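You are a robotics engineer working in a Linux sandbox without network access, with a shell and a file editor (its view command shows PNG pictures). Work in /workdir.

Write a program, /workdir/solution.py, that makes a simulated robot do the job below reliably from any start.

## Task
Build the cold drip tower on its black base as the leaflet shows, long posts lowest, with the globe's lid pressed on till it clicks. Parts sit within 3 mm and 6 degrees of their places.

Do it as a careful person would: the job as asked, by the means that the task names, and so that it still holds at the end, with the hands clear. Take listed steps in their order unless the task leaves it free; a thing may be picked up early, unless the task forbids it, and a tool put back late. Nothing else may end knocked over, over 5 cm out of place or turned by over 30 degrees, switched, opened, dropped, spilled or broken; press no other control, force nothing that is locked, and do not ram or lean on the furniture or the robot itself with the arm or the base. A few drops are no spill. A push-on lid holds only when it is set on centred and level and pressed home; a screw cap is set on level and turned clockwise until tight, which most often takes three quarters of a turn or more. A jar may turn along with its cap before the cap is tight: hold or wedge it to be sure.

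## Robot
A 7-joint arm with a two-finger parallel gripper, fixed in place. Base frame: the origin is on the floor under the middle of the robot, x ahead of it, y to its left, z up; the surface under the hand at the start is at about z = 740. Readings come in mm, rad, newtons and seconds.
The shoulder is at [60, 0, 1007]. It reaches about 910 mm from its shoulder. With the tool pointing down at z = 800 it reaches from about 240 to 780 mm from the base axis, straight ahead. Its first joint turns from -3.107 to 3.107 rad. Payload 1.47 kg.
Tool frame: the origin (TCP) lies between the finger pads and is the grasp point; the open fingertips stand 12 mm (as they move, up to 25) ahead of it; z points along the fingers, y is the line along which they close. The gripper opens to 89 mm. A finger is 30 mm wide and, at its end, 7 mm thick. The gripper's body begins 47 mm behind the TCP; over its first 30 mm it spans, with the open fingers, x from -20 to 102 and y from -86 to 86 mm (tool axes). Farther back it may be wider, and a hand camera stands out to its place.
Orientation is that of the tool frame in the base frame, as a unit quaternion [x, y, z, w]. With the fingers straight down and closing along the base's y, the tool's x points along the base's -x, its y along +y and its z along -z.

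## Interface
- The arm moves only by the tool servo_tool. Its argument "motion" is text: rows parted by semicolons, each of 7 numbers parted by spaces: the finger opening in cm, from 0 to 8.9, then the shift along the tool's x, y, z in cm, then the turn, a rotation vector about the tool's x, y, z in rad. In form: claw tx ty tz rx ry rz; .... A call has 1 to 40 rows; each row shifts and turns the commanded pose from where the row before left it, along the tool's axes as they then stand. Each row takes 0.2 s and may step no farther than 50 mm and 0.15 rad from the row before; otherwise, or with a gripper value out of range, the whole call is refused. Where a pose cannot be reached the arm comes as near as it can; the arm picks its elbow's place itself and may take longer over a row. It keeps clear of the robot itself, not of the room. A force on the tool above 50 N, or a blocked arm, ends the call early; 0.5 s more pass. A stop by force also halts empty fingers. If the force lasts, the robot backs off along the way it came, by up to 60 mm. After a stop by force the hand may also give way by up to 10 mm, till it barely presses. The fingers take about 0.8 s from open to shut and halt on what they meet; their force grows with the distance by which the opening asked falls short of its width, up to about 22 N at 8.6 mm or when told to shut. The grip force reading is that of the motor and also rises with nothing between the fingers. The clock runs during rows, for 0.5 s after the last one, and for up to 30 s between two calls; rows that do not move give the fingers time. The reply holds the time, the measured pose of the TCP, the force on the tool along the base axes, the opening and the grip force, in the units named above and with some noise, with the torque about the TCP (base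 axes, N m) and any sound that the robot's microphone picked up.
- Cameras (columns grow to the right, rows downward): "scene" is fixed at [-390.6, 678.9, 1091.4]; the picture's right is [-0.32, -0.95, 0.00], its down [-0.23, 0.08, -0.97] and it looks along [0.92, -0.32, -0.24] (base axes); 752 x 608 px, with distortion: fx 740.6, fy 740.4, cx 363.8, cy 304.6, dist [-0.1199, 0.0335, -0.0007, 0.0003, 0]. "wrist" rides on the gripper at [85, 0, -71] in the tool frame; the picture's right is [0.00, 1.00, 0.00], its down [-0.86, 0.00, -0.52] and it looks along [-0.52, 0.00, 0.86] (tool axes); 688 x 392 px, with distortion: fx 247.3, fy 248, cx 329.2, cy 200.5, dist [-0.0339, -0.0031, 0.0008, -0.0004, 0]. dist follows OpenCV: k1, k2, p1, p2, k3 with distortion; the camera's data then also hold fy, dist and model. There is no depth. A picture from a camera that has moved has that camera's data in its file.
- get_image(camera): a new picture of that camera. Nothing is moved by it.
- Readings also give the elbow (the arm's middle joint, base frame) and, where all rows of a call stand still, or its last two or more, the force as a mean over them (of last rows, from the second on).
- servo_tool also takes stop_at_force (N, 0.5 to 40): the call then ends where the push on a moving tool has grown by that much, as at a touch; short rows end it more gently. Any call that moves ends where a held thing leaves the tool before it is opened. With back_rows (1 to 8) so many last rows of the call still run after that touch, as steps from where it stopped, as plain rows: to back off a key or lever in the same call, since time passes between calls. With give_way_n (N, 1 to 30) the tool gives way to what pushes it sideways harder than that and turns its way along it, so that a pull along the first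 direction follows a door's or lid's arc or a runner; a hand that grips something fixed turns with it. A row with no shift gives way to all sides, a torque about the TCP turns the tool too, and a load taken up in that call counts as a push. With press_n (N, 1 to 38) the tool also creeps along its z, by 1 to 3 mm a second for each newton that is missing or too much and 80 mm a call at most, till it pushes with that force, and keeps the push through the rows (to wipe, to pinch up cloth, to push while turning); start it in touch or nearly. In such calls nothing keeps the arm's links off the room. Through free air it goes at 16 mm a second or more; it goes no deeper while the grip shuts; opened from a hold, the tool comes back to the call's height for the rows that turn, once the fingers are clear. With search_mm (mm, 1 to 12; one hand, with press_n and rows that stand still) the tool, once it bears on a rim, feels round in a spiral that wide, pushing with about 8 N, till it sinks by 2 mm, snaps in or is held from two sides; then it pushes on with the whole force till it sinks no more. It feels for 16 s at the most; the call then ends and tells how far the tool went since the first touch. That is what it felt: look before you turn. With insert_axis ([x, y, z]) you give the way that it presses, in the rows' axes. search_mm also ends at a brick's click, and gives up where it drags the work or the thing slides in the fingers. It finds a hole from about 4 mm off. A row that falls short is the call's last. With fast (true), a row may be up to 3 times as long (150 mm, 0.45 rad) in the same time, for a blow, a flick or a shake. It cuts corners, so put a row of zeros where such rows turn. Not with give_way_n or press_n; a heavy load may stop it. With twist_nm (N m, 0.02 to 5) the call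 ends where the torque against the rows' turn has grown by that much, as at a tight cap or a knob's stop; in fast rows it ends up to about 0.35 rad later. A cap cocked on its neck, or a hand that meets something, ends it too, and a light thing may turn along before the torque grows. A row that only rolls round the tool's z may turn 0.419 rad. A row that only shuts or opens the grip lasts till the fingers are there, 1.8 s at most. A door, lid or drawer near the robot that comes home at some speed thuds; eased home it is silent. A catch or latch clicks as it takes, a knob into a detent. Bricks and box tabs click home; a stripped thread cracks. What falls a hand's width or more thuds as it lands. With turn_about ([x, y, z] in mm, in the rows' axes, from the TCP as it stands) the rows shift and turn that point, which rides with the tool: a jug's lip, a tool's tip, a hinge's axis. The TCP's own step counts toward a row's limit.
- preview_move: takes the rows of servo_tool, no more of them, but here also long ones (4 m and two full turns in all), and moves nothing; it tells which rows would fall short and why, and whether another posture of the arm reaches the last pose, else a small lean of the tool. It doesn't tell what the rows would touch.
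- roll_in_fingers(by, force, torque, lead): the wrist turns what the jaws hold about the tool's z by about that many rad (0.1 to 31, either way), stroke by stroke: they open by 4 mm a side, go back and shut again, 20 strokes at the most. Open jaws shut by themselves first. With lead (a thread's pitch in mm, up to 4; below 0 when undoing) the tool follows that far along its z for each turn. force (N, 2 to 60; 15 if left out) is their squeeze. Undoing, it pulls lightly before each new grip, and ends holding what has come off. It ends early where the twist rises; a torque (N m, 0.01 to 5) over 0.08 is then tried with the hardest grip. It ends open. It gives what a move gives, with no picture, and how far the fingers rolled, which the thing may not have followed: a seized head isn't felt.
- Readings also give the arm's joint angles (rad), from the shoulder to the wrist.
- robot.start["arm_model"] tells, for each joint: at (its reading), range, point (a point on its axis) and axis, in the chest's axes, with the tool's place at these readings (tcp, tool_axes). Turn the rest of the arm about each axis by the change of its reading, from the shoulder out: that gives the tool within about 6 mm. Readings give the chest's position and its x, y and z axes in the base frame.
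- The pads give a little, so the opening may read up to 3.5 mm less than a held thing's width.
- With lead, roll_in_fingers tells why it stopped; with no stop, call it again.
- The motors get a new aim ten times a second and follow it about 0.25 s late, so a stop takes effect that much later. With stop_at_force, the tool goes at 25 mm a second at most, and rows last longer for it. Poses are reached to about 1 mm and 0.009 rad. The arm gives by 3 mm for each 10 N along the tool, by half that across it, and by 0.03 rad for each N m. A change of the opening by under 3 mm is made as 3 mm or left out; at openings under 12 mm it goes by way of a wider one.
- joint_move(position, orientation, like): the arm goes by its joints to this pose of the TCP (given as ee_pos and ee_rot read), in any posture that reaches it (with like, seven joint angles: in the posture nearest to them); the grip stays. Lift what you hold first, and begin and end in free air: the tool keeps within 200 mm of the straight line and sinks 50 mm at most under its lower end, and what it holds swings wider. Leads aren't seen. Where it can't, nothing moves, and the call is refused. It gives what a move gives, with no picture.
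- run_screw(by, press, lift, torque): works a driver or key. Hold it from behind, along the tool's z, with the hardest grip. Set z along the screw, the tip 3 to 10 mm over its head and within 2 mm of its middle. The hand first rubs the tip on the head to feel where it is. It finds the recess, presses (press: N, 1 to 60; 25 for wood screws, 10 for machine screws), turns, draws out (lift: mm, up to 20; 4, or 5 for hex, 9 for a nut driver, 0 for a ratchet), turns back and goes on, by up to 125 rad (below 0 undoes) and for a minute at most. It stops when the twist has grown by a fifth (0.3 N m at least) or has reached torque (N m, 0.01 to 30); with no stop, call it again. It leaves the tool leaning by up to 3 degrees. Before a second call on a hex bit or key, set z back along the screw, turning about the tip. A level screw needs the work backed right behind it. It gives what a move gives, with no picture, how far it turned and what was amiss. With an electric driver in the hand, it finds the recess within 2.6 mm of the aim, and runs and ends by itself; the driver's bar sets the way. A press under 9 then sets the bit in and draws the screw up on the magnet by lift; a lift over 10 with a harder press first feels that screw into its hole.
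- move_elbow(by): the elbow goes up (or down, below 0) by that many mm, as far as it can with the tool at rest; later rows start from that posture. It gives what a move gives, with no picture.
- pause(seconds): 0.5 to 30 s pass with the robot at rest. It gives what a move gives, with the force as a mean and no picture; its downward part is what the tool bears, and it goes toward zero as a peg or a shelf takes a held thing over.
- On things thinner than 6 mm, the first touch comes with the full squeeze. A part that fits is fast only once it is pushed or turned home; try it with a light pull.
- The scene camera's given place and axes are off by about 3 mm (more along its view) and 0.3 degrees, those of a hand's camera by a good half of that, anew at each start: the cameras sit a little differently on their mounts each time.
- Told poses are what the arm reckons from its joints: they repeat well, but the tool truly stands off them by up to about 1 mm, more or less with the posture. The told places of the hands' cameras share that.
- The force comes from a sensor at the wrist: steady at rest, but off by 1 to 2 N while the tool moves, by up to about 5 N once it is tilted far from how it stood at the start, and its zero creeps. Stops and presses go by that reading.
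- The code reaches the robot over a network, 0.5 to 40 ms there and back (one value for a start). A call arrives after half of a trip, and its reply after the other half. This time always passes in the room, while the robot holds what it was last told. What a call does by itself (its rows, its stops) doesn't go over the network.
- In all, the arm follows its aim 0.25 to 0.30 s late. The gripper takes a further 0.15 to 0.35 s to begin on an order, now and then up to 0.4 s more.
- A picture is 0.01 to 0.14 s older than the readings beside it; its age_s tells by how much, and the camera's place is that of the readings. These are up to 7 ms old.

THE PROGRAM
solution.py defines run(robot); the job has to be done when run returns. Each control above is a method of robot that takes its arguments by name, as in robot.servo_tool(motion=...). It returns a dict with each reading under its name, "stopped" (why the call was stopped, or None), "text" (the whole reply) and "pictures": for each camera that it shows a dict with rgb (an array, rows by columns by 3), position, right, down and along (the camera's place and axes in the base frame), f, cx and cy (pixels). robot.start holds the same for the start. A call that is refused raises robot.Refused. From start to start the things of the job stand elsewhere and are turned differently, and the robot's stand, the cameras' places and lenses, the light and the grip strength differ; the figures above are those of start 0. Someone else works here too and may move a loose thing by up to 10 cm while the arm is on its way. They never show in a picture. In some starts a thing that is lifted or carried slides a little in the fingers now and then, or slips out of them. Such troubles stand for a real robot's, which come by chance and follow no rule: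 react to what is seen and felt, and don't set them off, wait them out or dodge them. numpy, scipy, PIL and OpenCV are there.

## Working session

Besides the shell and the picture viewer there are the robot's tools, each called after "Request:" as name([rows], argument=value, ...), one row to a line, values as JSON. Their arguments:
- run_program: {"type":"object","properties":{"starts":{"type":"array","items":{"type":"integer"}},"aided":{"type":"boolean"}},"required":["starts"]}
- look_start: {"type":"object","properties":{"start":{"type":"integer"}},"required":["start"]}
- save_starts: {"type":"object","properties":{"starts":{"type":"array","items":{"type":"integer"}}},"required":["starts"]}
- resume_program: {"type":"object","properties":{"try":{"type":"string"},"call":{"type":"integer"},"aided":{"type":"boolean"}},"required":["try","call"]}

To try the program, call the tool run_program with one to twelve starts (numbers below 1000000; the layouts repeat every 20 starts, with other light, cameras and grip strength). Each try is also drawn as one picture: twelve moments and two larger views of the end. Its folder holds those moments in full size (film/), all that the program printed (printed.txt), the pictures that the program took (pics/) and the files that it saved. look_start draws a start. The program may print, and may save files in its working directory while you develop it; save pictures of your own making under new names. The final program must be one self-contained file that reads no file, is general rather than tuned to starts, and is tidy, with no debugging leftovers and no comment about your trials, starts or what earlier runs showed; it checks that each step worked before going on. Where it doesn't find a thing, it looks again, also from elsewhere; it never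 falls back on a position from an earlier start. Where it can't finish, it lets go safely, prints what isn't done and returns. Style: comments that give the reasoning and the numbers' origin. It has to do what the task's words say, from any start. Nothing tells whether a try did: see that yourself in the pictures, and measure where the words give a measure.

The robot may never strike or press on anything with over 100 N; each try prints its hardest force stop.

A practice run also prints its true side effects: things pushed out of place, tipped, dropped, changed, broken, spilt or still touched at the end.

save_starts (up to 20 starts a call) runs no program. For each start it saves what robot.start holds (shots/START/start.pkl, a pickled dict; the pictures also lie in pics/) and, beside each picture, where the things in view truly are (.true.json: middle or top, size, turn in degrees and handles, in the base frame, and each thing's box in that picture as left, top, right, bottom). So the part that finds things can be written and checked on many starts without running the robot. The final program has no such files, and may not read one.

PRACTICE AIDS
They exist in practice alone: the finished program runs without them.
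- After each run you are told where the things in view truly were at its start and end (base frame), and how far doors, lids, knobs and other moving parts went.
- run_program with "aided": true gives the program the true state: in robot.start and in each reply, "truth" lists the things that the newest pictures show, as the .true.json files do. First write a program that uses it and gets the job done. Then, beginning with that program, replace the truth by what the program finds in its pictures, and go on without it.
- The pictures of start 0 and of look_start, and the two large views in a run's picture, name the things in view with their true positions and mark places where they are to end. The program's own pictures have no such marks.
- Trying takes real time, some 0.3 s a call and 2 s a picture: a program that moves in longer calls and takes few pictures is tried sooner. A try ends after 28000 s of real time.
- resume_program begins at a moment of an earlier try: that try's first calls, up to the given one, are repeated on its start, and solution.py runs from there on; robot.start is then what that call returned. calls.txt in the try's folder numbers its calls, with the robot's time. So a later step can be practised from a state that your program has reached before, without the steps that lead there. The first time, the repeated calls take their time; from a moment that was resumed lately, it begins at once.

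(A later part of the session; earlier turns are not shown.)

```bash
cd /workdir && cat src/20_see.py
```

```text
# ------------------------------------------------------------------------------------------- pictures

class Camera:
    """What all pictures of one camera share: how it truly sits on its mount, and its view of the bench wood."""

    def __init__(self):
        self.offset = np.zeros(6)   # shift and turn from the told place, in the camera's own axes
        self.sideways = []          # each measure of the first of those numbers that the fingers have given
        self.tint = None            # of the wood, roughly: the logs of red over green and of green over blue
        self.wood = None            # its log colour, once the whole bench has been seen

    def wood_colour(self, logs):
        """The log colour of the bench wood. The tint holds for a whole run, the brightness does not. Whatever the
        camera's cast, it is the commonest tint of the light surfaces ahead of the fingers in the first picture."""
        logs = logs[::3, ::3].reshape(-1, 3)
        tints, spread = -np.diff(logs), np.array([0.04, 0.07])   # the planks differ by this much
        if self.tint is None:
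            ahead, trials = np.s_[:len(logs) // 2], tints[:len(logs) // 2:50]
            alike = (np.abs(tints[ahead] - trials[:, None]) < spread).all(-1)
            self.tint = trials[np.argmax(alike @ np.exp(2 * logs[ahead, 1]))]
        middle, spread = (self.tint, 2 * spread) if self.wood is None else (-np.diff(self.wood), spread)
        wood = logs[(np.abs(tints - middle) < spread).all(1) & (logs[:, 1] > np.log(70))]
        if len(wood) < 0.05 * len(logs):
            return np.log(150) + [self.tint[0], 0, -self.tint[1]] if self.wood is None else self.wood
        colour = np.median(wood, 0)
        return colour if self.wood is None else self.wood + np.mean(colour - self.wood)


class View:
    """One picture, with its colours taken relative to the bench wood so that the light drops out."""

    def __init__(self, picture, camera, hand=None):
        self.camera = camera
        self.told_place = np.array(picture['position'], float)
        self.told_axes = Rotation.from_matrix(np.c_[picture['right'], picture['down'], picture['along']]).as_matrix()
        self.focal = np.array([picture['f'], picture.get('fy', picture['f'])])
        self.centre = np.array([picture['cx'], picture['cy']])
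        self.dist = np.array(picture.get('dist', [0] * 5), float)
        self.size = np.array(picture['rgb'].shape[1::-1])
        self.offset = None

        rgb = cv2.GaussianBlur(picture['rgb'].astype(np.float32), (0, 0), 0.7) + 4
        self.wood = camera.wood_colour(np.log(rgb))
        rgb /= np.exp(self.wood).astype(np.float32)
        # Edges are sought in mixes that are linear in the colour, so that blur does not shift them. Each mix
        # is scaled by about twice what the wood's own grain gives: redness, warmth, lightness.
        self.mixes = rgb @ np.array([[1 / 0.03, -1.35 / 0.03, 0.35 / 0.03], [0, 1 / 0.08, -1 / 0.08],
                                     [0.33 / 0.15] * 3], np.float32).T
        # In log colours grey lies at a warmth of -0.31 from the wood, and redness is 0 for both of them.
        logs = np.log(rgb)
        light, warm = logs[..., 1], logs[..., 1] - logs[..., 2]
        red = logs[..., 0] - logs[..., 1] - 0.35 * warm
        grey = ramp(warm, -0.1, -0.2) * ramp(np.abs(red), 0.08, 0.04)
        # Glass is greener than the bench, whose warmer planks are a little green too, but never as green as paint.
        tint = red + np.interp(warm, [-0.25, -0.1, 0, 0.15], [0, -0.012, 0, 0.05])
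        stuffs = {'glass': (ramp(tint, -0.015, -0.05) * ramp(red, -0.24, -0.18) * ramp(warm, 0.2, 0.1)
                            * ramp(light, -1.1, -0.8)),
                  'walnut': ramp(red, 0.04, 0.1) * ramp(red, 0.34, 0.26) * ramp(light, -0.05, -0.25),
                  'copper': ramp(red, 0.16, 0.3),
                  'brass': ramp(warm, 0.18, 0.36) * ramp(red, 0.16, 0.08),
                  'steel': grey * ramp(light, -0.75, -0.55),
                  'black': grey * ramp(light, -0.35, -0.55),
                  'wood': ramp(np.abs(red), 0.06, 0.035) * ramp(np.abs(warm), 0.17, 0.1) * ramp(light, -0.9, -0.6)}
        self.stuffs = {name: (255 * share).astype(np.uint8) for name, share in stuffs.items()}
        self.open = np.full(light.shape, 255, np.uint8)   # where the hand is not in the way
        if hand is not None:
            tcp, tool, opening = hand
            self.leave_out([tcp + block_skin(corners, 8) @ tool.T for corners in hand_blocks(opening)[:10]])

    def leave_out(self, skins):
        """Leaves out of the view what each of these sets of points encloses, and 4 pixels round that."""
        rest = np.full_like(self.open, 255)
        for points in skins:
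            pixels, ahead = self.project(points, margin=-300)
            if ahead.sum() > 2:
                cv2.fillConvexPoly(rest, cv2.convexHull(pixels[ahead].astype(np.int32)), 0)
        self.open = cv2.min(self.open, cv2.erode(rest, np.ones((9, 9), np.uint8)))

    def ignoring(self, things):
        """The same view with these things left out of it."""
        view = copy.copy(self)
        view.leave_out([thing.place(thing.shape.skin(15)) for thing in things])
        return view

    def centre_on_fingers(self, tcp, tool, opening):
        """Shifts the camera sideways so that the fingers lie evenly about the tool's middle. What they hold is
        then seen where it is reckoned to be, and its seat is measured against that. The edges of a held part can
        mislead a single picture by 2 mm, so the median over all pictures so far is taken."""
        across = np.arange(-60, 60.1, 0.25)
        points = np.stack(np.broadcast_arrays(15.0, across, fingertip(opening) - np.arange(3, 36, 2)[:, None]), -1)
        light = np.log(np.maximum(sample(self.mixes, self.project(tcp + points @ tool.T)[0])[..., 2], 0.1))
        slopes = np.diff(light, axis=1) * (np.abs(np.abs(across[1:]) - opening / 2 - 7) < 11)
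        # An edge and its mirror image have opposite slopes, so folding them shows twice the middle's offset.
        folded = signal.fftconvolve(slopes, slopes, axes=1).sum(0)
        near = folded[len(folded) // 2 - 16:len(folded) // 2 + 17]
        camera = self.camera
        camera.sideways.append(camera.offset[0] - (np.argmin(near) - 16) * 0.25 / 2)
        camera.offset = np.r_[np.median(camera.sideways), camera.offset[1:]]

    def pose(self):
        """The camera's place and axes with its mount's error taken out."""
        if self.offset is not self.camera.offset:
            self.offset = self.camera.offset
            self.corrected = self.told_place + self.told_axes @ self.offset[:3], self.told_axes @ turn(self.offset[3:])
        return self.corrected

    def project(self, points, margin=2):
        """The pixels of points, and which of them fall in the picture."""
        place, axes = self.pose()
        local = ((points - place) @ axes).astype(np.float32)
        depth = np.maximum(local[..., 2], 1e-3)
        x, y = np.clip(local[..., 0] / depth, -3, 3), np.clip(local[..., 1] / depth, -3, 3)
        k1, k2, p1, p2, k3 = self.dist.tolist()
        r2 = x * x + y * y
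        gain = 1 + r2 * (k1 + r2 * (k2 + r2 * k3))
        u = (x * gain + 2 * p1 * x * y + p2 * (r2 + 2 * x * x)) * float(self.focal[0]) + float(self.centre[0])
        v = (y * gain + p1 * (r2 + 2 * y * y) + 2 * p2 * x * y) * float(self.focal[1]) + float(self.centre[1])
        # Far off the axis the lens model folds back into the picture, hence the bound on r2.
        last_u, last_v = self.size - 1 - margin
        seen = (r2 < 4) & (u > margin) & (v > margin) & (u < last_u) & (v < last_v)
        return np.stack([u, v], -1), seen

    def shows(self, points):
        """Which of the points are in the picture and not behind the hand."""
        pixels, seen = self.project(points)
        return seen & (sample(self.open, pixels) > 200)

    def silhouette(self, thing, from_height=0):
        """Where in the picture a turned thing is, as a mask of zeros and ones."""
        mask = np.zeros(self.open.shape, np.uint8)
        cut = thing.shape.cut[thing.shape.cut[:, 1] >= from_height]
        rings = cut[:, None, :1] * level(np.linspace(0, 2 * np.pi, 24, endpoint=False)) + cut[:, None, 1:] * UP
        pixels, seen = self.project(thing.place(rings), margin=-300)
        pixels = (pixels * 8).astype(np.int32)
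        for i in np.flatnonzero(seen[:-1].all(1) & seen[1:].all(1)):
            cv2.fillConvexPoly(mask, cv2.convexHull(pixels[i:i + 2].reshape(-1, 2)), 1, shift=3)
        if cut[0, 0] > 10 and seen.all():   # what shows through a plate's hole
            ends = [cv2.fillConvexPoly(np.zeros_like(mask), pixels[i], 1, shift=3) for i in (0, -2)]
            mask[(ends[0] & ends[1]) > 0] = 0
        return mask

    def telling(self, stuff):
        """How much each pixel says on whether this stuff is there: glass shows its tint only before wood,
        and other stuffs lose theirs behind glass."""
        if stuff == 'glass':
            return cv2.min(cv2.add(self.stuffs['glass'], self.stuffs['wood']), self.open)
        return cv2.min(255 - self.stuffs['glass'] // 2, self.open)


def sample(layer, pixels):
    """Bilinear samples of a picture at an array of pixels of any shape."""
    flat = pixels.reshape(-1, 2)
    padded = np.zeros(((len(flat) // 1024 + 1) * 1024, 2), np.float32)
    padded[:len(flat)] = flat
    values = cv2.remap(layer, padded.reshape(-1, 1024, 2), None, cv2.INTER_LINEAR, borderMode=cv2.BORDER_REPLICATE)
    return values.reshape((-1,) + layer.shape[2:])[:len(flat)].reshape(pixels.shape[:-1] + layer.shape[2:])


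# ----------------------------------------------------------------------------------- fitting outlines

def cut_outline(cut, eye, step):
    """Edge points of one turned piece as seen from eye, in its own axes: the points, the edge's direction,
    the way out of the solid, and whether the edge is a border against the background or only a crease."""
    runs = np.diff(cut, axis=0)
    normals = unit(runs[:, ::-1] * [1, -1])
    away, bearing = max(np.hypot(eye[0], eye[1]), 1e-6), np.arctan2(eye[1], eye[0])
    found = []
    for (radius, height), before, after in zip(cut[1:-1], normals[:-1], normals[1:]):
        bend = before[0] * after[1] - before[1] * after[0]
        if radius == 0 or bend <= 0:
            continue
        out = level(np.linspace(0, 2 * np.pi, max(10, int(2 * np.pi * radius / step)), endpoint=False))
        facing = [n[0] * (out @ eye - radius) + n[1] * (eye[2] - height) > 0 for n in (before, after)]
        border = facing[0] != facing[1]
        keep = border | (facing[0] & facing[1] & (bend > 0.9))
        both, out = before + after, out[keep]
        found.append((radius * out + height * UP, np.cross(UP, out), both[0] * out + both[1] * UP, border[keep]))
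    for start, run, normal in zip(cut, runs, normals):
        if normal[0] < 0.05:
            continue
        cosine = (start[0] - normal[1] * (eye[2] - start[1]) / normal[0]) / away
        count = int(np.linalg.norm(run) / step)
        if abs(cosine) < 1 and count:
            radii, heights = (start + (np.arange(count)[:, None] + 0.5) / count * run).T
            for out in level(bearing + np.array([1, -1]) * np.arccos(cosine)):
                found.append((np.outer(radii, out) + np.outer(heights, UP),
                              np.tile(run[0] * out + run[1] * UP, (count, 1)),
                              np.tile(normal[0] * out + normal[1] * UP, (count, 1)), np.ones(count, bool)))
    return [np.concatenate(column) for column in zip(*found)] if found else None


def hidden(points, eye, things):
    """Which of the points lie behind one of the things."""
    lengths = np.linalg.norm(eye - points, axis=1)
    ways = (eye - points) / lengths[:, None]
    blocked = np.zeros(len(points), bool)
    for thing in things:
        nearest = np.einsum('ij,ij->i', thing.middle - points, ways)
        inside = thing.span ** 2 - np.sum((thing.middle - points) ** 2, 1) + nearest ** 2
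        rays = np.flatnonzero((inside > 0) & (nearest > -thing.span) & ~blocked)
        if len(rays):
            chord = np.sqrt(inside[rays])
            first, last = np.maximum(nearest[rays] - chord, 1), np.clip(nearest[rays] + chord, 1, lengths[rays])
            along = np.linspace(first, last, 40, axis=1)
            blocked[rays] = thing.distance(points[rays, None] + along[..., None] * ways[rays, None]).min(1) < -0.3
    return blocked


class Edges:
    """For one thing in one view: the points of its outline, and the picture's edges across each of them."""

    def __init__(self, thing, view, others, reach):
        eye = view.pose()[0]
        scale = np.linalg.norm(thing.middle - eye) / view.focal[0]
        blockers = [thing] + [other for other in others if other is not thing and other.shape.stuff != 'glass']
        parts = []
        for cut, stuff, place in thing.shape.pieces:
            found = cut_outline(cut, (eye - thing.foot) @ thing.axes - place, max(3.5 * scale, 2.0))
            if found is not None:
                parts.append(self.search(thing, view, stuff, thing.place(found[0] + place), found[1] @ thing.axes.T,
                                         found[2] @ thing.axes.T, found[3], blockers, reach))
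        self.points, self.across, self.pixel, self.offsets, self.strengths = (np.concatenate(c) for c in zip(*parts))

    @staticmethod
    def search(thing, view, stuff, points, along, outward, border, blockers, reach):
        eye, axes = view.pose()
        sight = points - eye
        across = unit(np.cross(along, sight))
        across *= np.sign(np.einsum('ij,ij->i', across, outward))[:, None]
        keep = view.shows(points)
        keep[keep] = ~hidden(points[keep] + 0.6 * (across + unit(outward))[keep], eye, blockers)
        points, across, sight, border = points[keep], across[keep], sight[keep], border[keep]
        # Half-pixel steps across the edge, each the mean of three samples along it.
        pixel = (sight @ axes[:, 2]) / view.focal[0]
        steps = np.arange(-2 * reach - 5, 2 * reach + 6) / 2
        lines = points[:, None] + steps[:, None] * (pixel[:, None] * across)[:, None]
        beside = (pixel[:, None] * unit(np.cross(sight, across)))[:, None]
        pixels = view.project(np.stack([lines - 1.2 * beside, lines, lines + 1.2 * beside]))[0]
        mixes = sample(view.mixes, pixels).mean(0)
        change = mixes[:, 4:] - mixes[:, :-4]
        if stuff == 'glass':
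            # Glass makes whatever lies behind it greener, so only a rise in redness outward counts in full.
            change[..., 0] *= np.where(border[:, None] & (change[..., 0] < 0), 0.3, 1.3)
        slope = np.linalg.norm(change, axis=-1)[:, 2:-2]
        before, here, after = slope[:, :-2], slope[:, 1:-1], slope[:, 2:]
        peak = (here > before) & (here >= after) & (sample(view.open, pixels[1])[:, 5:-5] > 200)
        offsets = steps[5:-5] + 0.25 * peak * (before - after) / np.minimum(before - 2 * here + after, -1e-6)
        strengths = peak * here ** 3 / (here ** 3 + 1.0)
        if stuff is not None:
            # An edge counts for more where the part's own colour ends at it.
            share = sample(view.stuffs[stuff], pixels).mean(0) / 255
            ends = np.clip(0.45 + 0.55 * (share[:, :-10] - share[:, 10:]) + 0.2 * share[:, :-10], 0.1, 1)
            strengths *= np.where(border[:, None], ends, 0.3)
        else:
            strengths *= 0.6
        return points, across, pixel, offsets, strengths

    def rates(self, pivot):
        """How many pixels each point moves across its edge for a shift, and for a turn about the pivot."""
        return np.c_[self.across, np.cross(self.points - pivot, self.across)] / self.pixel[:, None]

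    def pull(self, moved, window):
        """Each point's miss to the edges within about a window of it, and how sure that is."""
        miss = self.offsets - moved[:, None]
        weights = self.strengths * np.exp(-0.5 * (miss / window) ** 2)
        total = weights.sum(1)
        return (weights * miss).sum(1) / (total + 1e-9), np.minimum(total, 1)


def freedom(sideways=0.0, upward=0.0, tilt=0.0, yaw=0.0):
    """The motions that a fit may make, as columns scaled by how far off each is likely to be."""
    spreads = np.array([sideways, sideways, upward, tilt, tilt, yaw])
    return np.diag(spreads)[:, spreads > 0]


def fit(jobs, views, others, reaches=(8, 4, 3), mount=None):
    """Moves each (thing, freedom) of jobs so that its outline falls on the edges in the views. With mount,
    a freedom too, the views' camera is corrected as well. Gives each thing's share of outline on an edge."""
    sizes = [free.shape[1] for _, free in jobs] + [0 if mount is None else mount.shape[1]]
    slots = np.split(np.arange(sum(sizes)), np.cumsum(sizes)[:-1])
    total = np.zeros(sum(sizes))
    for reach in reaches:
        terms = []
        for index, (thing, free) in enumerate(jobs):
            for view in views:
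                if not view.project(thing.middle, margin=-40)[1]:
                    continue
                edges = Edges(thing, view, others, reach)
                rates = np.zeros((len(edges.points), len(total)))
                rates[:, slots[index]] = edges.rates(thing.middle) @ free
                if mount is not None:
                    eye, axes = view.pose()
                    rates[:, slots[-1]] = -edges.rates(eye) @ np.kron(np.eye(2), axes) @ mount
                terms.append((index, edges, rates))
        step = np.zeros(len(total))
        for window in np.geomspace(reach / 2, 0.8, 6):
            # Neighbouring points err together, so each counts as if it were good to 2 pixels only.
            normal, right = 4 * np.eye(len(total)), -4 * (total + step)
            for _, edges, rates in terms:
                miss, sure = edges.pull(rates @ step, window)
                normal += (rates.T * sure) @ rates
                right += (rates.T * sure) @ miss
            step += np.linalg.solve(normal, right)
        total += step
        for (thing, free), slot in zip(jobs, slots):
            thing.shift(free @ step[slot])
        if mount is not None:
            views[0].camera.offset = views[0].camera.offset + mount @ step[slots[-1]]
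    support = np.zeros((len(jobs), 2))
    for index, edges, rates in terms:
        support[index] += edges.pull(rates @ step, 1.0)[1].sum(), len(rates)
    return support[:, 0] / np.maximum(support[:, 1], 20)
```

```bash
cd /workdir; wc -l src/*.py; cat src/00_head.py src/10_parts.py
```

```text
    66 src/00_head.py
   189 src/10_parts.py
   314 src/20_see.py
   373 src/30_find.py
   389 src/40_plan.py
   152 src/45_order.py
   103 src/50_arm.py
   590 src/60_job.py
  2176 total
"""Builds the cold drip tower in the leaflet's order.

The parts are found by their colours in the wrist camera's pictures and measured by fitting their
outlines. For each part a grasp is chosen that is in reach and clear of all else, both where the part
stands and at the tower. Each part is set down by touch and then checked by its depth and by sight.
Lengths are in mm, angles in rad and forces in N.
"""
import collections
import copy
import functools
import itertools

import cv2
import numpy as np
from scipy import ndimage, signal
from scipy.spatial.transform import Rotation

BENCH = 740.0                              # height of the bench top, from the task
SHOULDER = np.array([60.0, 0.0, 1007.0])   # from the task
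UP = np.array([0.0, 0.0, 1.0])


class Trouble(Exception):
    """A step did not work out; the text says what was seen or felt."""


def unit(v):
    return v / np.maximum(np.linalg.norm(v, axis=-1, keepdims=True), 1e-9)


def turn(vector):
    return Rotation.from_rotvec(vector).as_matrix()


def turn_z(angle):
    return turn(np.multiply.outer(angle, UP))


def turn_between(a, b):
    """The shortest turn that takes direction a to direction b, as a rotation vector."""
    axis = np.cross(a, b)
    size = np.linalg.norm(axis)
    return axis / size * np.arctan2(size, a @ b) if size > 1e-9 else np.array([np.pi * (a @ b < 0), 0, 0])


def wrap(angle, period=2 * np.pi):
    return (angle + period / 2) % period - period / 2


def ramp(x, zero, one):
    return np.clip((x - zero) / (one - zero), 0, 1)


def level(angle):
    """The level direction at this angle from the x axis."""
    return np.stack([np.cos(angle), np.sin(angle), np.zeros_like(angle, float)], -1)


def flat_gap(a, b):
    return float(np.hypot(a[0] - b[0], a[1] - b[1]))


def without(things, *gone):
    return [thing for thing in things if thing not in gone]


# ------------------------------------------------------------------------------------------ the parts

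class Shape:
    """A turned solid. Its cut lists (radius, height) corners, out from the middle of the foot, up the
    outside and back in. A detail is a further (cut, stuff) that stands at each of the three post places.
    Below the height bare the solid is bare steel."""

    PAD, CELL = 80.0, 0.5

    def __init__(self, stuff, cut, detail=None, bare=0):
        self.stuff, self.bare, self.keyed = stuff, bare, detail is not None
        self.cut = np.array(cut, float)
        self.radius, self.height = self.cut.max(0)
        self.pieces = [(self.cut[self.cut[:, 1] >= bare], stuff, np.zeros(3))]
        if bare:
            self.pieces += [(self.cut[self.cut[:, 1] <= bare], 'steel', np.zeros(3))]
        if detail:
            self.pieces += [(np.array(detail[0], float), detail[1], place) for place in POST_PLACES]
        # A table of the signed distance over radius and height serves for sight lines and for clearances.
        grid = np.stack(np.meshgrid(np.arange(0, self.radius + self.PAD, self.CELL),
                                    np.arange(-self.PAD, self.height + self.PAD, self.CELL), indexing='ij'), -1)
        distance = np.full(grid.shape[:2], np.inf)
        inside = np.zeros(grid.shape[:2], bool)
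        for a, b in zip(self.cut, np.roll(self.cut, -1, 0)):
            if (a[0] == 0 and b[0] == 0) or (a == b).all():
                continue
            share = np.clip((grid - a) @ (b - a) / ((b - a) @ (b - a)), 0, 1)
            distance = np.minimum(distance, np.linalg.norm(grid - a - share[..., None] * (b - a), axis=-1))
            if a[1] != b[1]:
                crossing = a[0] + (grid[..., 1] - a[1]) * (b[0] - a[0]) / (b[1] - a[1])
                inside ^= ((a[1] > grid[..., 1]) != (b[1] > grid[..., 1])) & (crossing > grid[..., 0])
        self.table = np.where(inside, -distance, distance).astype(np.float32)

    def distance(self, points):
        """Signed distance of points given in the shape's own axes; far ones come out as PAD or more."""
        i = np.sqrt(points[..., 0] ** 2 + points[..., 1] ** 2) / self.CELL + 0.5
        j = (points[..., 2] + self.PAD) / self.CELL + 0.5
        return self.table[np.minimum(i, self.table.shape[0] - 1).astype(int),
                          np.clip(j, 0, self.table.shape[1] - 1).astype(int)]

    def skin(self, step):
        """Points about a step apart all over the surface."""
        rings = []
        for a, b in zip(self.cut[:-1], self.cut[1:]):
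            for radius, height in np.linspace(a, b, int(np.linalg.norm(b - a) / step) + 2)[:-1]:
                angles = np.linspace(0, 2 * np.pi, int(2 * np.pi * radius / step) + 1, endpoint=False)
                rings.append(radius * level(angles + height) + height * UP)
        return np.concatenate(rings)


class Block:
    """A box that stands on the middle of its foot, with 46 mm holes at these places in its top."""

    stuff = 'wood'

    def __init__(self, length, width, height, holes=()):
        self.pieces = [(np.array([(30.0, 0), (23, 0), (23, -10)]), None, place) for place in holes]
        self.half = np.array([length, width, height]) / 2
        self.radius, self.height = np.hypot(length, width) / 2, height

    def distance(self, points):
        x, y, z = np.moveaxis(np.abs(points - self.half[2] * UP) - self.half, -1, 0)
        outside = np.sqrt(np.maximum(x, 0) ** 2 + np.maximum(y, 0) ** 2 + np.maximum(z, 0) ** 2)
        return outside + np.minimum(np.maximum(np.maximum(x, y), z), 0)

    def skin(self, step):
        return block_skin(np.stack(np.meshgrid([-1, 1], [-1, 1], [0, 2]), -1) * self.half, step)


def post_cut(body, length):
    return [(0, 0), (8.9, 0), (8.9, body), (4, body), (3.8, length - 1.5), (2.4, length), (0, length)]


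# All sizes were measured on the parts of the kit. Hollows that no finger enters are left filled.
POST_PLACES = 56 * level(np.radians([0, 120, 240]))
RACK_HOLES = np.array([[-45.0, 0, 34], [45.0, 0, 34]])
SHAPES = {
    'base': Shape('black', [(0, 0), (80, 0), (80, 13.2), (77.2, 16), (0, 16)],
                  ([(4, 16), (3.8, 26.5), (2.4, 28), (0, 28)], 'brass')),
    'carafe': Shape('glass', [(0, 0), (31, 0), (33.2, 7), (33, 35.4), (21.8, 54), (21.8, 74), (0, 74)]),
    'long post': Shape('brass', post_cut(96, 119)),
    'short post': Shape('brass', post_cut(70, 82)),
    'plate': Shape('walnut', [(22.5, 0), (70.8, 0), (71, 12), (22.5, 12), (22.5, 0)],
                   ([(8, 12), (4.5, 12), (4.5, 0)], None)),
    'cylinder': Shape('glass', [(0, 0), (3.6, 0), (3.8, 6), (21.2, 13.5), (21.3, 28), (26.8, 28), (27, 74),
                                (24.6, 74), (24.6, 31), (0, 31)]),
    'disc': Shape('steel', [(0, 0), (23, 0), (23.2, 3), (3, 3), (3, 23), (5.8, 23), (5.8, 35), (0, 35)]),
    'spreader': Shape('copper', [(0, 0), (23, 0), (23, 6), (27.5, 6), (27.9, 16), (0, 16)]),
    'globe': Shape('glass', [(0, 0), (3.8, 0), (4, 6), (20.5, 7), (21.4, 17), (27.6, 24.5), (32.5, 31.4), (35.8, 39.2),
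                             (37.1, 47), (36, 57), (32.4, 67), (24.4, 76), (24.5, 96), (0, 96)]),
    'lid': Shape('walnut', [(4, 0), (21, 0), (21, 6), (25.5, 6), (25.8, 18), (4.3, 18), (4, 0)]),
    'rod': Shape('brass', [(0, 0), (1, 0), (3, 5), (3, 82), (8.8, 82), (8.8, 96), (0, 96)], bare=82),
    'rod stand': Shape('wood', [(0, 0), (16, 0), (16, 8), (9.3, 8), (9, 48), (0, 48)]),
    'post stand': Shape('wood', [(0, 0), (38, 0), (38, 10), (4, 10), (4, 22), (0, 22)]),   # its share of the board
    'rack': Block(190, 85, 34, RACK_HOLES),
    'leaflet': Block(440, 10, 310),
}


class Thing:
    """A shape at a place: foot is the middle of its foot, and the columns of axes are its own axes."""

    def __init__(self, kind, foot, axes=None):
        self.kind, self.shape = kind, SHAPES[kind]
        self.foot = np.array(foot, float)
        self.axes = np.eye(3) if axes is None else np.array(axes, float)
        self.views, self.score = [], 0.0   # the pictures that it was found in, and how well they speak for it

    @property
    def axis(self):
        return self.axes[:, 2]

    @property
    def middle(self):
        return self.foot + self.axis * self.shape.height / 2

    @property
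    def heart(self):
        """The middle of the part of it that has its colour."""
        return self.foot + self.axis * (self.shape.bare + self.shape.height) / 2

    @property
    def tilt(self):
        return float(np.arccos(np.clip(self.axis[2], -1, 1)))

    @property
    def yaw(self):
        return float(np.arctan2(self.axes[1, 0], self.axes[0, 0]))

    @property
    def span(self):
        """Radius of a ball round the middle that holds all of the thing."""
        return float(np.hypot(self.shape.radius, self.shape.height / 2))

    def place(self, points):
        return self.foot + points @ self.axes.T

    def distance(self, points):
        return self.shape.distance((points - self.foot) @ self.axes)

    def shift(self, step):
        """Moves by step[:3] and turns about the middle by step[3:]."""
        middle = self.middle + step[:3]
        self.axes = turn(step[3:]) @ self.axes
        self.foot = middle - self.axis * self.shape.height / 2

    def copy(self, lift=0.0):
        return Thing(self.kind, self.foot + lift * UP, self.axes)


# ------------------------------------------------------------------------------------------- the hand

def fingertip(opening):
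    """How far the fingertips stand ahead of the TCP; the fingers swing on links 54.7 mm long."""
    return float(np.sqrt(54.7 ** 2 - (opening / 2 - 9.5) ** 2) - 29.4)


def hand_blocks(opening):
    """The hand as blocks of 2 x 2 x 2 corners in tool axes, the two fingers' four blocks each coming first.
    Each is given by its x range and by (inner y, outer y, z) at its front and at its back."""
    half, tip = opening / 2, fingertip(opening)
    elbow_y = np.interp(opening, [0, 18, 50, 89], [51, 59, 73, 86])
    elbow_z = tip - np.interp(opening, [0, 18, 50, 89], [60, 63, 73, 78])
    finger = [(-15, 15, (half, half + 7, tip), (half, half + 7, tip - 11)),
              (-15, 15, (half, half + 13, tip - 11), (half, half + 13, tip - 38)),
              (-17, 17, (half + 1, half + 20, tip - 38), (half + 1, half + 24, tip - 52)),
              (-17, 17, (half + 4, half + 24, tip - 45), (30, elbow_y, elbow_z))]
    finger += [(x0, x1, (-a[0], -a[1], a[2]), (-b[0], -b[1], b[2])) for x0, x1, a, b in finger]
    rest = [(-20, 20, (-elbow_y, elbow_y, min(elbow_z, -47)), (-60, 60, -100)),   # the links' roots
            (-26, 26, (-53, 53, -47), (-53, 53, -90)),                             # the body
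            (-38, 38, (-53, 53, -90), (-45, 45, -175)),
            (-56, -30, (-15, 15, -78), (-15, 15, -120)),                           # its connector
            (77, 112, (-14, 14, -60), (-14, 14, -100)),                            # the camera
            (30, 100, (-14, 14, -95), (-14, 14, -150))]                            # and its bracket
    return np.array([[[[(x, end[side], end[2]) for side in (0, 1)] for end in (front, back)] for x in (x0, x1)]
                     for x0, x1, front, back in finger + rest], float)


def block_skin(corners, step):
    """Points about a step apart on the faces of one such block."""
    points = corners
    for axis in range(3):
        low, high = np.take(points, 0, axis), np.take(points, 1, axis)
        points = np.linspace(low, high, int(np.linalg.norm(high - low, axis=-1).max() / step) + 2, axis=axis)
    outer = np.ones(points.shape[:3], bool)
    outer[1:-1, 1:-1, 1:-1] = False
    return points[outer]
```

```bash
cd /workdir; cat src/30_find.py
```

```text
# ------------------------------------------------------------------------------------- finding things

CELL = 4.0                # of the maps of the bench
SEEN, SURE = 0.22, 0.42   # a part scores 0.35 to 0.8 where it is, and under 0.15 where there is nothing

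# How each kind can come to rest, as (tilt in degrees, height of its lowest point over the bench). Posts stand
# on a 10 mm board, the rod 6 mm up in its stand, and glass may sit in the rack, on a plate or lean on something.
RESTS = {
    'base': [(0, 0)], 'plate': [(0, 0)],
    'long post': [(0, 10)], 'short post': [(0, 10)], 'rod': [(0, 6)],
    'lid': [(0, 0)], 'spreader': [(0, 0)], 'disc': [(0, 0)],
    'carafe': [(0, 0), (90, 0)],
    'cylinder': [(0, 0), (0, 6), (25, 0), (70, 0)],
    'globe': [(0, 0), (0, 13), (25, 0), (59, 0)],
}
# The further rests of parts that have been dropped or knocked: on their sides or heads, leaning on an edge, or on
# top of the posts' board or a plate (10 and 12 mm high) or the rack (34 mm).
FALLEN = {
    'long post': [(0, 0), (90, 0), (90, 11), (70, 0), (110, 0)],
    'short post': [(0, 0), (90, 0), (90, 11), (70, 0), (110, 0)],
    'rod': [(86, 0), (86, 11)],
    'lid': [(0, 11), (0, 34), (30, 0), (90, 0), (180, 0)], 'spreader': [(0, 11), (0, 34), (30, 0), (90, 0), (180, 0)],
    'disc': [(0, 11), (0, 34)], 'carafe': [(106, 0)], 'cylinder': [(90, 0)],
}


def vote(views, stuff, points):
    """The share of the views that show this stuff at each point."""
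    yes, asked = np.zeros(points.shape[:-1]), np.full(points.shape[:-1], 0.1 * len(views))
    for view in views:
        pixels, seen = view.project(points)
        weight = seen * (sample(view.telling(stuff), pixels) / 255)
        yes += np.minimum(sample(view.stuffs[stuff], pixels) / 255, weight)
        asked += weight
    return yes / asked


def bench_map(centre, half):
    """A square grid of points on the bench."""
    steps = np.arange(-half, half + CELL / 2, CELL)
    x, y = np.meshgrid(centre[0] + steps, centre[1] + steps, indexing='ij')
    return np.stack([x, y, np.full_like(x, BENCH)], -1)


def peaks(score, apart, least, most):
    """The cells of a map's highest separate peaks."""
    tops = np.argwhere((score == ndimage.maximum_filter(score, 2 * int(apart / CELL) + 1)) & (score > least))
    return [tuple(cell) for cell in sorted(tops, key=lambda cell: -score[tuple(cell)])[:most]]


def round_mean(layer, radius):
    size = 2 * int(radius / CELL) + 1
    disc = cv2.getStructuringElement(cv2.MORPH_ELLIPSE, (size, size)).astype(float)
    return cv2.filter2D(layer, -1, disc / disc.sum(), borderType=cv2.BORDER_CONSTANT)


def likeness(thing, views, others):
    """From 0 to 1, how well the thing's silhouette and the patch of its colour cover each other."""
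    both, either = 0.0, 100.0
    for view in views:
        if not view.project(thing.middle)[1]:
            continue
        eye = view.pose()[0]
        away = np.linalg.norm(thing.heart - eye)
        own = view.silhouette(thing, thing.shape.bare)
        rim = cv2.dilate(own, np.ones((3, 3), np.uint8), iterations=int(7 * view.focal[0] / away) + 1)
        x, y, w, h = cv2.boundingRect(rim)
        box = np.s_[y:y + h, x:x + w]
        weight = view.telling(thing.shape.stuff)[box] / 255.0 * rim[box]
        for other in others:
            if other is thing or other.shape.stuff == 'wood':
                continue
            apart = np.linalg.norm(np.cross(unit(thing.middle - eye), other.middle - eye))
            if apart < other.span + thing.span * np.linalg.norm(other.middle - eye) / away:
                covered = view.silhouette(other, other.shape.bare)[box] > 0
                if np.linalg.norm(other.middle - eye) < away and other.shape.stuff != 'glass':
                    weight[covered] = 0
                elif other.shape.stuff == thing.shape.stuff:
                    weight[covered & (own[box] == 0)] = 0
        colour = np.minimum(view.stuffs[thing.shape.stuff][box] / 255.0, weight)
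        both += (colour * own[box]).sum()
        either += np.where(own[box], weight, colour).sum()
    if thing.kind == 'disc' and thing.tilt > 1.5:   # on its side only about a quarter of it looks like steel
        return min(4 * both / either, 0.6)
    return both / either


def presence(thing, views, others):
    """From 0 to 1, how well both the edges and the colours in the views speak for a thing just where it is."""
    outlines = [Edges(thing, view, others, 2) for view in views]
    sure = [edges.pull(np.zeros(len(edges.points)), 1.2)[1] for edges in outlines]
    return float(np.sqrt(sum(map(np.sum, sure)) / max(sum(map(len, sure)), 20) * likeness(thing, views, others)))


def overlaps(thing, other):
    """Whether two things would fill much of the same room."""
    if np.linalg.norm(thing.middle - other.middle) > thing.span + other.span:
        return False
    points = thing.shape.skin(8)
    if thing.shape.radius < 10:   # all the skin of a post can lie on that of another
        points = np.r_[points, points * [0, 0, 1]]
    depth = -other.distance(thing.place(points)).min()
    allowed = 5 if other.kind == 'base' else min(7, max(thing.shape.radius, other.shape.radius) / 3)
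    return depth > allowed or np.linalg.norm(thing.middle - other.middle) < 15


def find_yaw(thing, views):
    """Turns a base or plate so that its three pins or holes fall where the ring through them changes colour."""
    angles = np.radians(np.arange(0, 360, 2))
    ring = thing.place(56 * level(angles) + (24 if thing.kind == 'base' else 12) * UP)
    change = np.zeros(len(angles))
    for view in views:
        seen = view.shows(ring)
        if seen.sum() > 40:
            mixes = sample(view.mixes, view.project(ring)[0])
            around = ndimage.median_filter(mixes, (15, 1), mode='wrap')
            change += seen * np.minimum(np.linalg.norm(mixes - around, axis=1), 3)
    change = ndimage.uniform_filter1d(change.reshape(3, -1).sum(0), 3, mode='wrap')
    thing.axes = thing.axes @ turn_z(angles[np.argmax(change)])


def find_shaft(rod, views, tilts):
    """Turns a rod about its knob to where a thin line of steel leaves that at one of these tilts, if there is one."""
    axes = np.array([turn(tilt * level(np.radians(np.arange(0, 360, 2)))) for tilt in tilts])
    knob = rod.heart
    steel = vote(views, 'steel', knob - np.arange(15, 80, 4)[:, None] * axes[:, :, None, :, 2]).mean(-1)
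    line = steel - ndimage.median_filter(steel, (1, 25), mode='wrap')   # broad grey, such as paper, drops out
    if line.max() > 0.18:
        rod.axes = axes[np.unravel_index(np.argmax(line), line.shape)]
        rod.foot += knob - rod.heart
    return line.max() > 0.18


def settle(thing, views, others, reaches=(8, 4, 3)):
    """Fits a thing that rests somewhere, and gives the share of its outline that lies on edges."""
    heights = BENCH + np.array([0] + [lift for tilt, lift in RESTS[thing.kind] if not tilt])
    yaw = 0.05 * thing.shape.keyed
    if thing.shape.stuff != 'glass' and thing.tilt < 0.1 and np.abs(heights - thing.foot[2]).min() < 0.5:
        return fit([(thing, freedom(5, 0, 0, yaw))], views, others, reaches)[0]
    support = fit([(thing, freedom(5, 3, 0.15, 0.2))], views, others, reaches)[0]
    if 0.1 < thing.tilt < np.pi - 0.15:   # glass on its 8 mm spout falls over before it leans this far
        return support
    thing.shift(np.r_[0, 0, 0, turn_between(thing.axis, UP * np.sign(thing.axis[2]))])
    heights = heights + thing.shape.height * (thing.tilt > 1)
    rest = heights[np.argmin(np.abs(heights - thing.foot[2]))]
    known = abs(rest - thing.foot[2]) < 5
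    thing.foot[2] = rest if known else thing.foot[2]
    return fit([(thing, freedom(3, 0 if known else 2, 0, yaw))], views, others, (4, 3))[0]


def rated(thing, views, others):
    """Fits a thing and gives it a score from 0 to 1."""
    thing.score = np.sqrt(settle(thing, views, others) * likeness(thing, views, others))
    return thing


def with_best_lean(glass, views, others):
    """The bulk of the globe or the cylinder, round a point 47 mm up, shows far better than the way it leans.
    So all leans about that point are tried, 10 degrees apart."""
    leans = [tilt * level(bearing) for tilt in np.radians(np.arange(10, 70, 10))
             for bearing in np.arange(0, 2 * np.pi, np.radians(10) / np.sin(tilt))]
    trials = [Thing(glass.kind, glass.foot + 47 * (glass.axis - axes[:, 2]), axes) for axes in turn(leans)]
    trial = rated(max(trials, key=lambda trial: likeness(trial, views, others)), views, others)
    return max(rated(glass, views, others), trial, key=lambda thing: thing.score)


def with_best_end(post, views, others):
    """The long sides of a lying post fix all but its place along its axis and which end is which."""
    trials = [Thing(post.kind, post.middle + slide * post.axis - axes[:, 2] * post.shape.height / 2, axes)
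              for axes in (post.axes, post.axes @ turn([np.pi, 0, 0])) for slide in np.arange(-51, 52, 3)]
    return rated(max(trials, key=lambda trial: presence(trial, views, others)), views, others)


def candidates(kind, rests, views, grid, allowed, others, most):
    """Fitted poses of this kind, each with a score, at so many of the spots that show its colour."""
    shape = SHAPES[kind]
    marks = shape.skin(shape.radius / 2.5)
    marks = marks[marks[:, 2] >= shape.bare]
    heart = marks.mean(0)
    marks = (marks[::len(marks) // 70 + 1] - heart) * 0.93
    poses = []   # for each rest: the axes that it can have, and the height of the heart
    for tilt, lift in rests:
        axes = turn(np.radians(tilt) * level(np.linspace(0, 2 * np.pi, 16 if tilt else 1, endpoint=False)))
        poses.append((axes, BENCH + lift - ((shape.skin(5) - heart) @ axes[0].T)[:, 2].min()))
    score = np.zeros(allowed.shape)
    for height in {round(height / 10) * 10 for _, height in poses}:
        layer = np.zeros(allowed.shape)
        layer[allowed] = vote(views, shape.stuff, grid[allowed] + (height - BENCH) * UP)
        for other in others:
            if other.shape.stuff == shape.stuff:
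                layer[other.distance(grid + (height - BENCH) * UP) < 4] = 0
        score = np.maximum(score, round_mean(layer, shape.radius))
    nudges = (bench_map([0, 0], 12) - BENCH * UP).reshape(-1, 3)
    found = []
    for cell in peaks(score * allowed, max(shape.radius, 20), 0.15, most):
        trials = []
        for axes, height in poses:
            hearts = grid[cell] + (height - BENCH) * UP + nudges[::1 if len(axes) == 1 else 2]
            shares = vote(views, shape.stuff, hearts[:, None, None] + marks @ axes.transpose(0, 2, 1)).mean(-1)
            best = shares.max(0)
            bearings = np.flatnonzero((best >= np.roll(best, 1)) & (best >= np.roll(best, -1)))
            for j in bearings[np.argsort(-best[bearings])][:2]:
                trials.append((best[j], Thing(kind, hearts[np.argmax(shares[:, j])] - axes[j] @ heart, axes[j])))
        for share, thing in trials:
            if share > max(0.2, max(share for share, _ in trials) - 0.12):
                if shape.keyed:
                    settle(thing, views, others, (8,))
                    find_yaw(thing, views)
                if shape.bare and thing.tilt > 0.1 and not find_shaft(thing, views, [thing.tilt]):
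                    continue
                found.append(rated(thing, views, others))
    return found


def fallen_discs(views, spots, others):
    """On its side, at 119 degrees, the disc mirrors the bench. Only its stem and the top of its rim gleam, as a T."""
    top = np.array([0, 23.0, 1.5])
    rim = 23 * level(np.radians(np.arange(45, 136, 7.5))) + 1.5 * UP
    gleams = np.r_[np.outer(np.arange(12, 35, 3), UP), rim] - top
    beside = np.array([(x, 0, z) for x in (-14, 14) for z in (20, 35)] + [(x, 32, 1.5) for x in (-12, 0, 12)]) - top
    axes = turn_z(np.radians(np.arange(0, 360, 10))) @ turn([np.radians(119), 0, 0])
    tops = spots + 41 * UP
    tops = tops[np.argsort(-vote(views, 'steel', tops))[:600]]
    on, off = (vote(views, 'steel', tops[:, None, None] + marks @ axes.transpose(0, 2, 1)).mean(-1)
               for marks in (gleams, beside))
    score, found = on - off, []
    while score.max() > 0.15 and len(found) < 6:
        i, j = np.unravel_index(np.argmax(score), score.shape)
        found.append(rated(Thing('disc', tops[i] - axes[j] @ top, axes[j]), views, others))
        score[np.ix_(np.linalg.norm(tops - tops[i], axis=1) < 25, axes[:, :, 2] @ axes[j, :, 2] > 0.6)] = 0
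    return [disc for disc in found if disc.tilt > 1.5]


def leaning_plate(views, spots, others, floor):
    """A plate that stands on its edge on the bench, or has caught on the posts over a floor of the tower, is
    sought all over, then in ever finer steps, where most of it and least of a ring round it falls on walnut."""
    own = [view.ignoring([other for other in others if other.shape.stuff == 'walnut']) for view in views]
    ring = level(np.linspace(0, 2 * np.pi, 16, endpoint=False))
    marks = np.r_[66 * ring, 46 * ring[::2], 26 * ring[::4], 80 * ring]
    weights = np.where(np.linalg.norm(marks, axis=1) < 71, 1.0, -1.0)

    def best_of(poses):
        """A pose is the middle's place, the lowest edge's height over the bench and a turn about a level axis."""
        tilts = np.linalg.norm(poses[:, 3:], axis=1)
        middles = poses[:, :3] + np.outer(BENCH + 71 * np.sin(tilts) + 6 * np.abs(np.cos(tilts)), UP)
        axes = turn(np.c_[poses[:, 3:], 0 * tilts])
        i = np.argmax(vote(own, 'walnut', middles[:, None] + marks @ axes.transpose(0, 2, 1)) @ weights)
        return poses[i], Thing('plate', middles[i] - 6 * axes[i, :, 2], axes[i])

    walnut = np.max([vote(own, 'walnut', spots + (floor + height) * UP) for height in (20, 45, 70)], 0)
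    places = np.unique(np.round(spots[np.argsort(-walnut)[:1500], :2] / 16), axis=0) * 16
    lifts = floor + np.arange(0, 130, 21) if floor else [0]
    leans = np.concatenate([tilt * ring[:, :2] for tilt in (0.3, 0.8, 1.3)])
    pose, plate = best_of(np.array([[*place, lift, *lean] for place in places for lift in lifts for lean in leans]))
    steps = np.array(list(itertools.product((-1, 0, 1), repeat=5))) * [8, 8, 8 * bool(floor), 0.12, 0.12]
    for scale in (1, 1, 1, 0.5, 0.5, 0.25):
        pose, plate = best_of(pose + scale * steps)
    settle(plate, views, others, (8, 4))
    find_yaw(plate, views)
    return [plate] if rated(plate, views, others).score > SURE else []


# Kinds that could be taken for one another are sought together. Large parts come before the small ones of the
# same colour, and glass, which is the faintest, comes last.
GROUPS = [['base'], ['plate'], ['long post', 'short post'], ['rod'], ['lid'], ['spreader'], ['disc'],
          ['carafe', 'cylinder', 'globe']]


def find_parts(wanted, views, grid, allowed, known, fallen=False, floor=0.0):
    """Finds the wanted kinds, each as often as it is listed, clear of the known things."""
    bases = [thing for thing in known if thing.kind == 'base']

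    def rank(thing):
        """The kit is laid out within about 450 mm of its base; what stands farther off may be other people's."""
        return thing.score * (1 - 0.4 * ramp(flat_gap(thing.foot, bases[0].foot), 480, 650) if bases else 1)

    found = []
    for group in GROUPS:
        missing = [kind for kind in wanted if kind in group]
        pool = []
        for kind in dict.fromkeys(missing):
            rests = [(tilt, floor + lift) for tilt, lift in RESTS[kind] + FALLEN.get(kind, []) * fallen]
            paper = [thing for thing in known if thing.kind == 'leaflet' and kind == 'disc']   # it is as grey as steel
            own = [view.ignoring(paper) for view in views] if paper else views
            pool += candidates(kind, rests, own, grid, allowed, known + found, 2 * len(missing) + 2)
            if fallen and kind == 'disc' and allowed.any() and not floor:
                pool += fallen_discs(own, grid[allowed], known + found)
            if fallen and kind == 'plate' and allowed.any():
                pool += leaning_plate(own, grid[allowed], known + found, floor)
        for thing in sorted(pool, key=rank, reverse=True):
            if rank(thing) > 0.3 and thing.kind in missing and not any(
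                    overlaps(thing, other) for other in known + found if other.shape.stuff != 'wood'):
                missing.remove(thing.kind)
                found.append(thing)
    for i, thing in enumerate(found):
        if thing.kind == 'globe':
            found[i] = with_best_lean(thing, views, without(known + found, thing))
        elif thing.kind.endswith('post') and thing.tilt > 0.5:
            found[i] = with_best_end(thing, views, without(known + found, thing))
    return found


def best_match(template, angles, allowed):
    """The score, cell and angle at which a template fits best. template(u, v, angle) gives pairs of a map and
    its weights, for offsets u along and v across the angle."""
    offsets = bench_map([0, 0], 260) - BENCH * UP
    best = (-np.inf, None, None)
    for angle in angles:
        pairs = template(offsets @ level(angle), offsets @ level(angle + np.pi / 2), angle)
        score = sum(cv2.filter2D(np.float32(layer), -1, np.float32(weights), borderType=cv2.BORDER_CONSTANT)
                    for layer, weights in pairs)
        cell = np.unravel_index(np.argmax(np.where(allowed, score, -np.inf)), score.shape)
        best = max(best, (score[cell], cell, angle), key=lambda match: match[0])
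    return best


def find_bench(views, grid):
    """The cells of the map that are on the bench: all that its largest patch of wood encloses."""
    wood = ndimage.binary_opening(round_mean(vote(views, 'wood', grid), 10) > 0.55, iterations=3)
    labels, count = ndimage.label(wood)
    if not count:
        return wood
    cells = np.argwhere(labels == 1 + np.argmax(np.bincount(labels.ravel())[1:]))
    return cv2.fillConvexPoly(np.zeros(wood.shape, np.uint8), cv2.convexHull(cells[:, ::-1].astype(np.int32)), 1) > 0


def find_leaflets(views, grid, bench):
    """Leaflets stand on a straight foot with white behind it and wood before it, and lean back by 30 degrees."""
    wood = vote(views, 'wood', grid)
    white = ndimage.grey_closing(vote(views, 'steel', grid), 9) * (1 - wood)
    leaflets = []

    def template(u, v, _):
        along = np.abs(u) < 210
        behind, before = along & (v > 0) & (v < 50), along & (v < 0) & (v > -30)
        ends = (np.abs(np.abs(u) - 230) < 20) & (v > 0) & (v < 50)
        return [(white, (behind * 1.0 - before - ends) / behind.sum()), (wood, -1.0 * behind / behind.sum())]

    allowed = ndimage.binary_erosion(bench, iterations=8)   # the grey floor behind the bench's edge looks much the same
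    for _ in range(2):
        score, cell, angle = best_match(template, np.radians(np.arange(0, 360, 5)), allowed)
        if score < 0.3:
            break
        score, cell, angle = best_match(template, angle + np.radians(np.arange(-3, 4)), allowed)
        leaflets.append(Thing('leaflet', grid[cell], turn_z(angle) @ turn([-np.radians(28), 0, 0])))
        allowed &= np.linalg.norm(grid - grid[cell], axis=-1) > 400
    return leaflets


def find_rack(views, grid, allowed):
    """The rack is wood on wood, so it is known by the edges of its top and of its two holes."""
    top = grid + SHAPES['rack'].height * UP
    slopes, count = np.zeros((2,) + allowed.shape), np.zeros(allowed.shape)
    for view in views:
        pixels, seen = view.project(top)
        seen = ndimage.binary_erosion(seen & (sample(view.open, pixels) > 200))
        light = sample(view.mixes, pixels)[..., 2]
        slopes += seen * np.tanh(np.array(np.gradient(light)) / 0.6)
        count += seen
    slopes /= count + 1

    def template(u, v, angle):
        # The top is lighter than the shadow round it and in its holes.
        holes = np.hypot(np.abs(u) - 45, v) - 23
        lit = ramp(np.minimum(np.minimum(95 - np.abs(u), 42.5 - np.abs(v)), holes), -3, 3)
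        weights = np.array(np.gradient(lit)) * np.where(holes < 10, 2, 1)
        return zip(slopes, weights / np.abs(weights).sum())

    score, cell, angle = best_match(template, np.radians(np.arange(0, 180, 5)), allowed)
    score, cell, angle = best_match(template, angle + np.radians(np.arange(-3, 4)), allowed)
    return [Thing('rack', grid[cell], turn_z(angle))] if score > 0.2 else []
```

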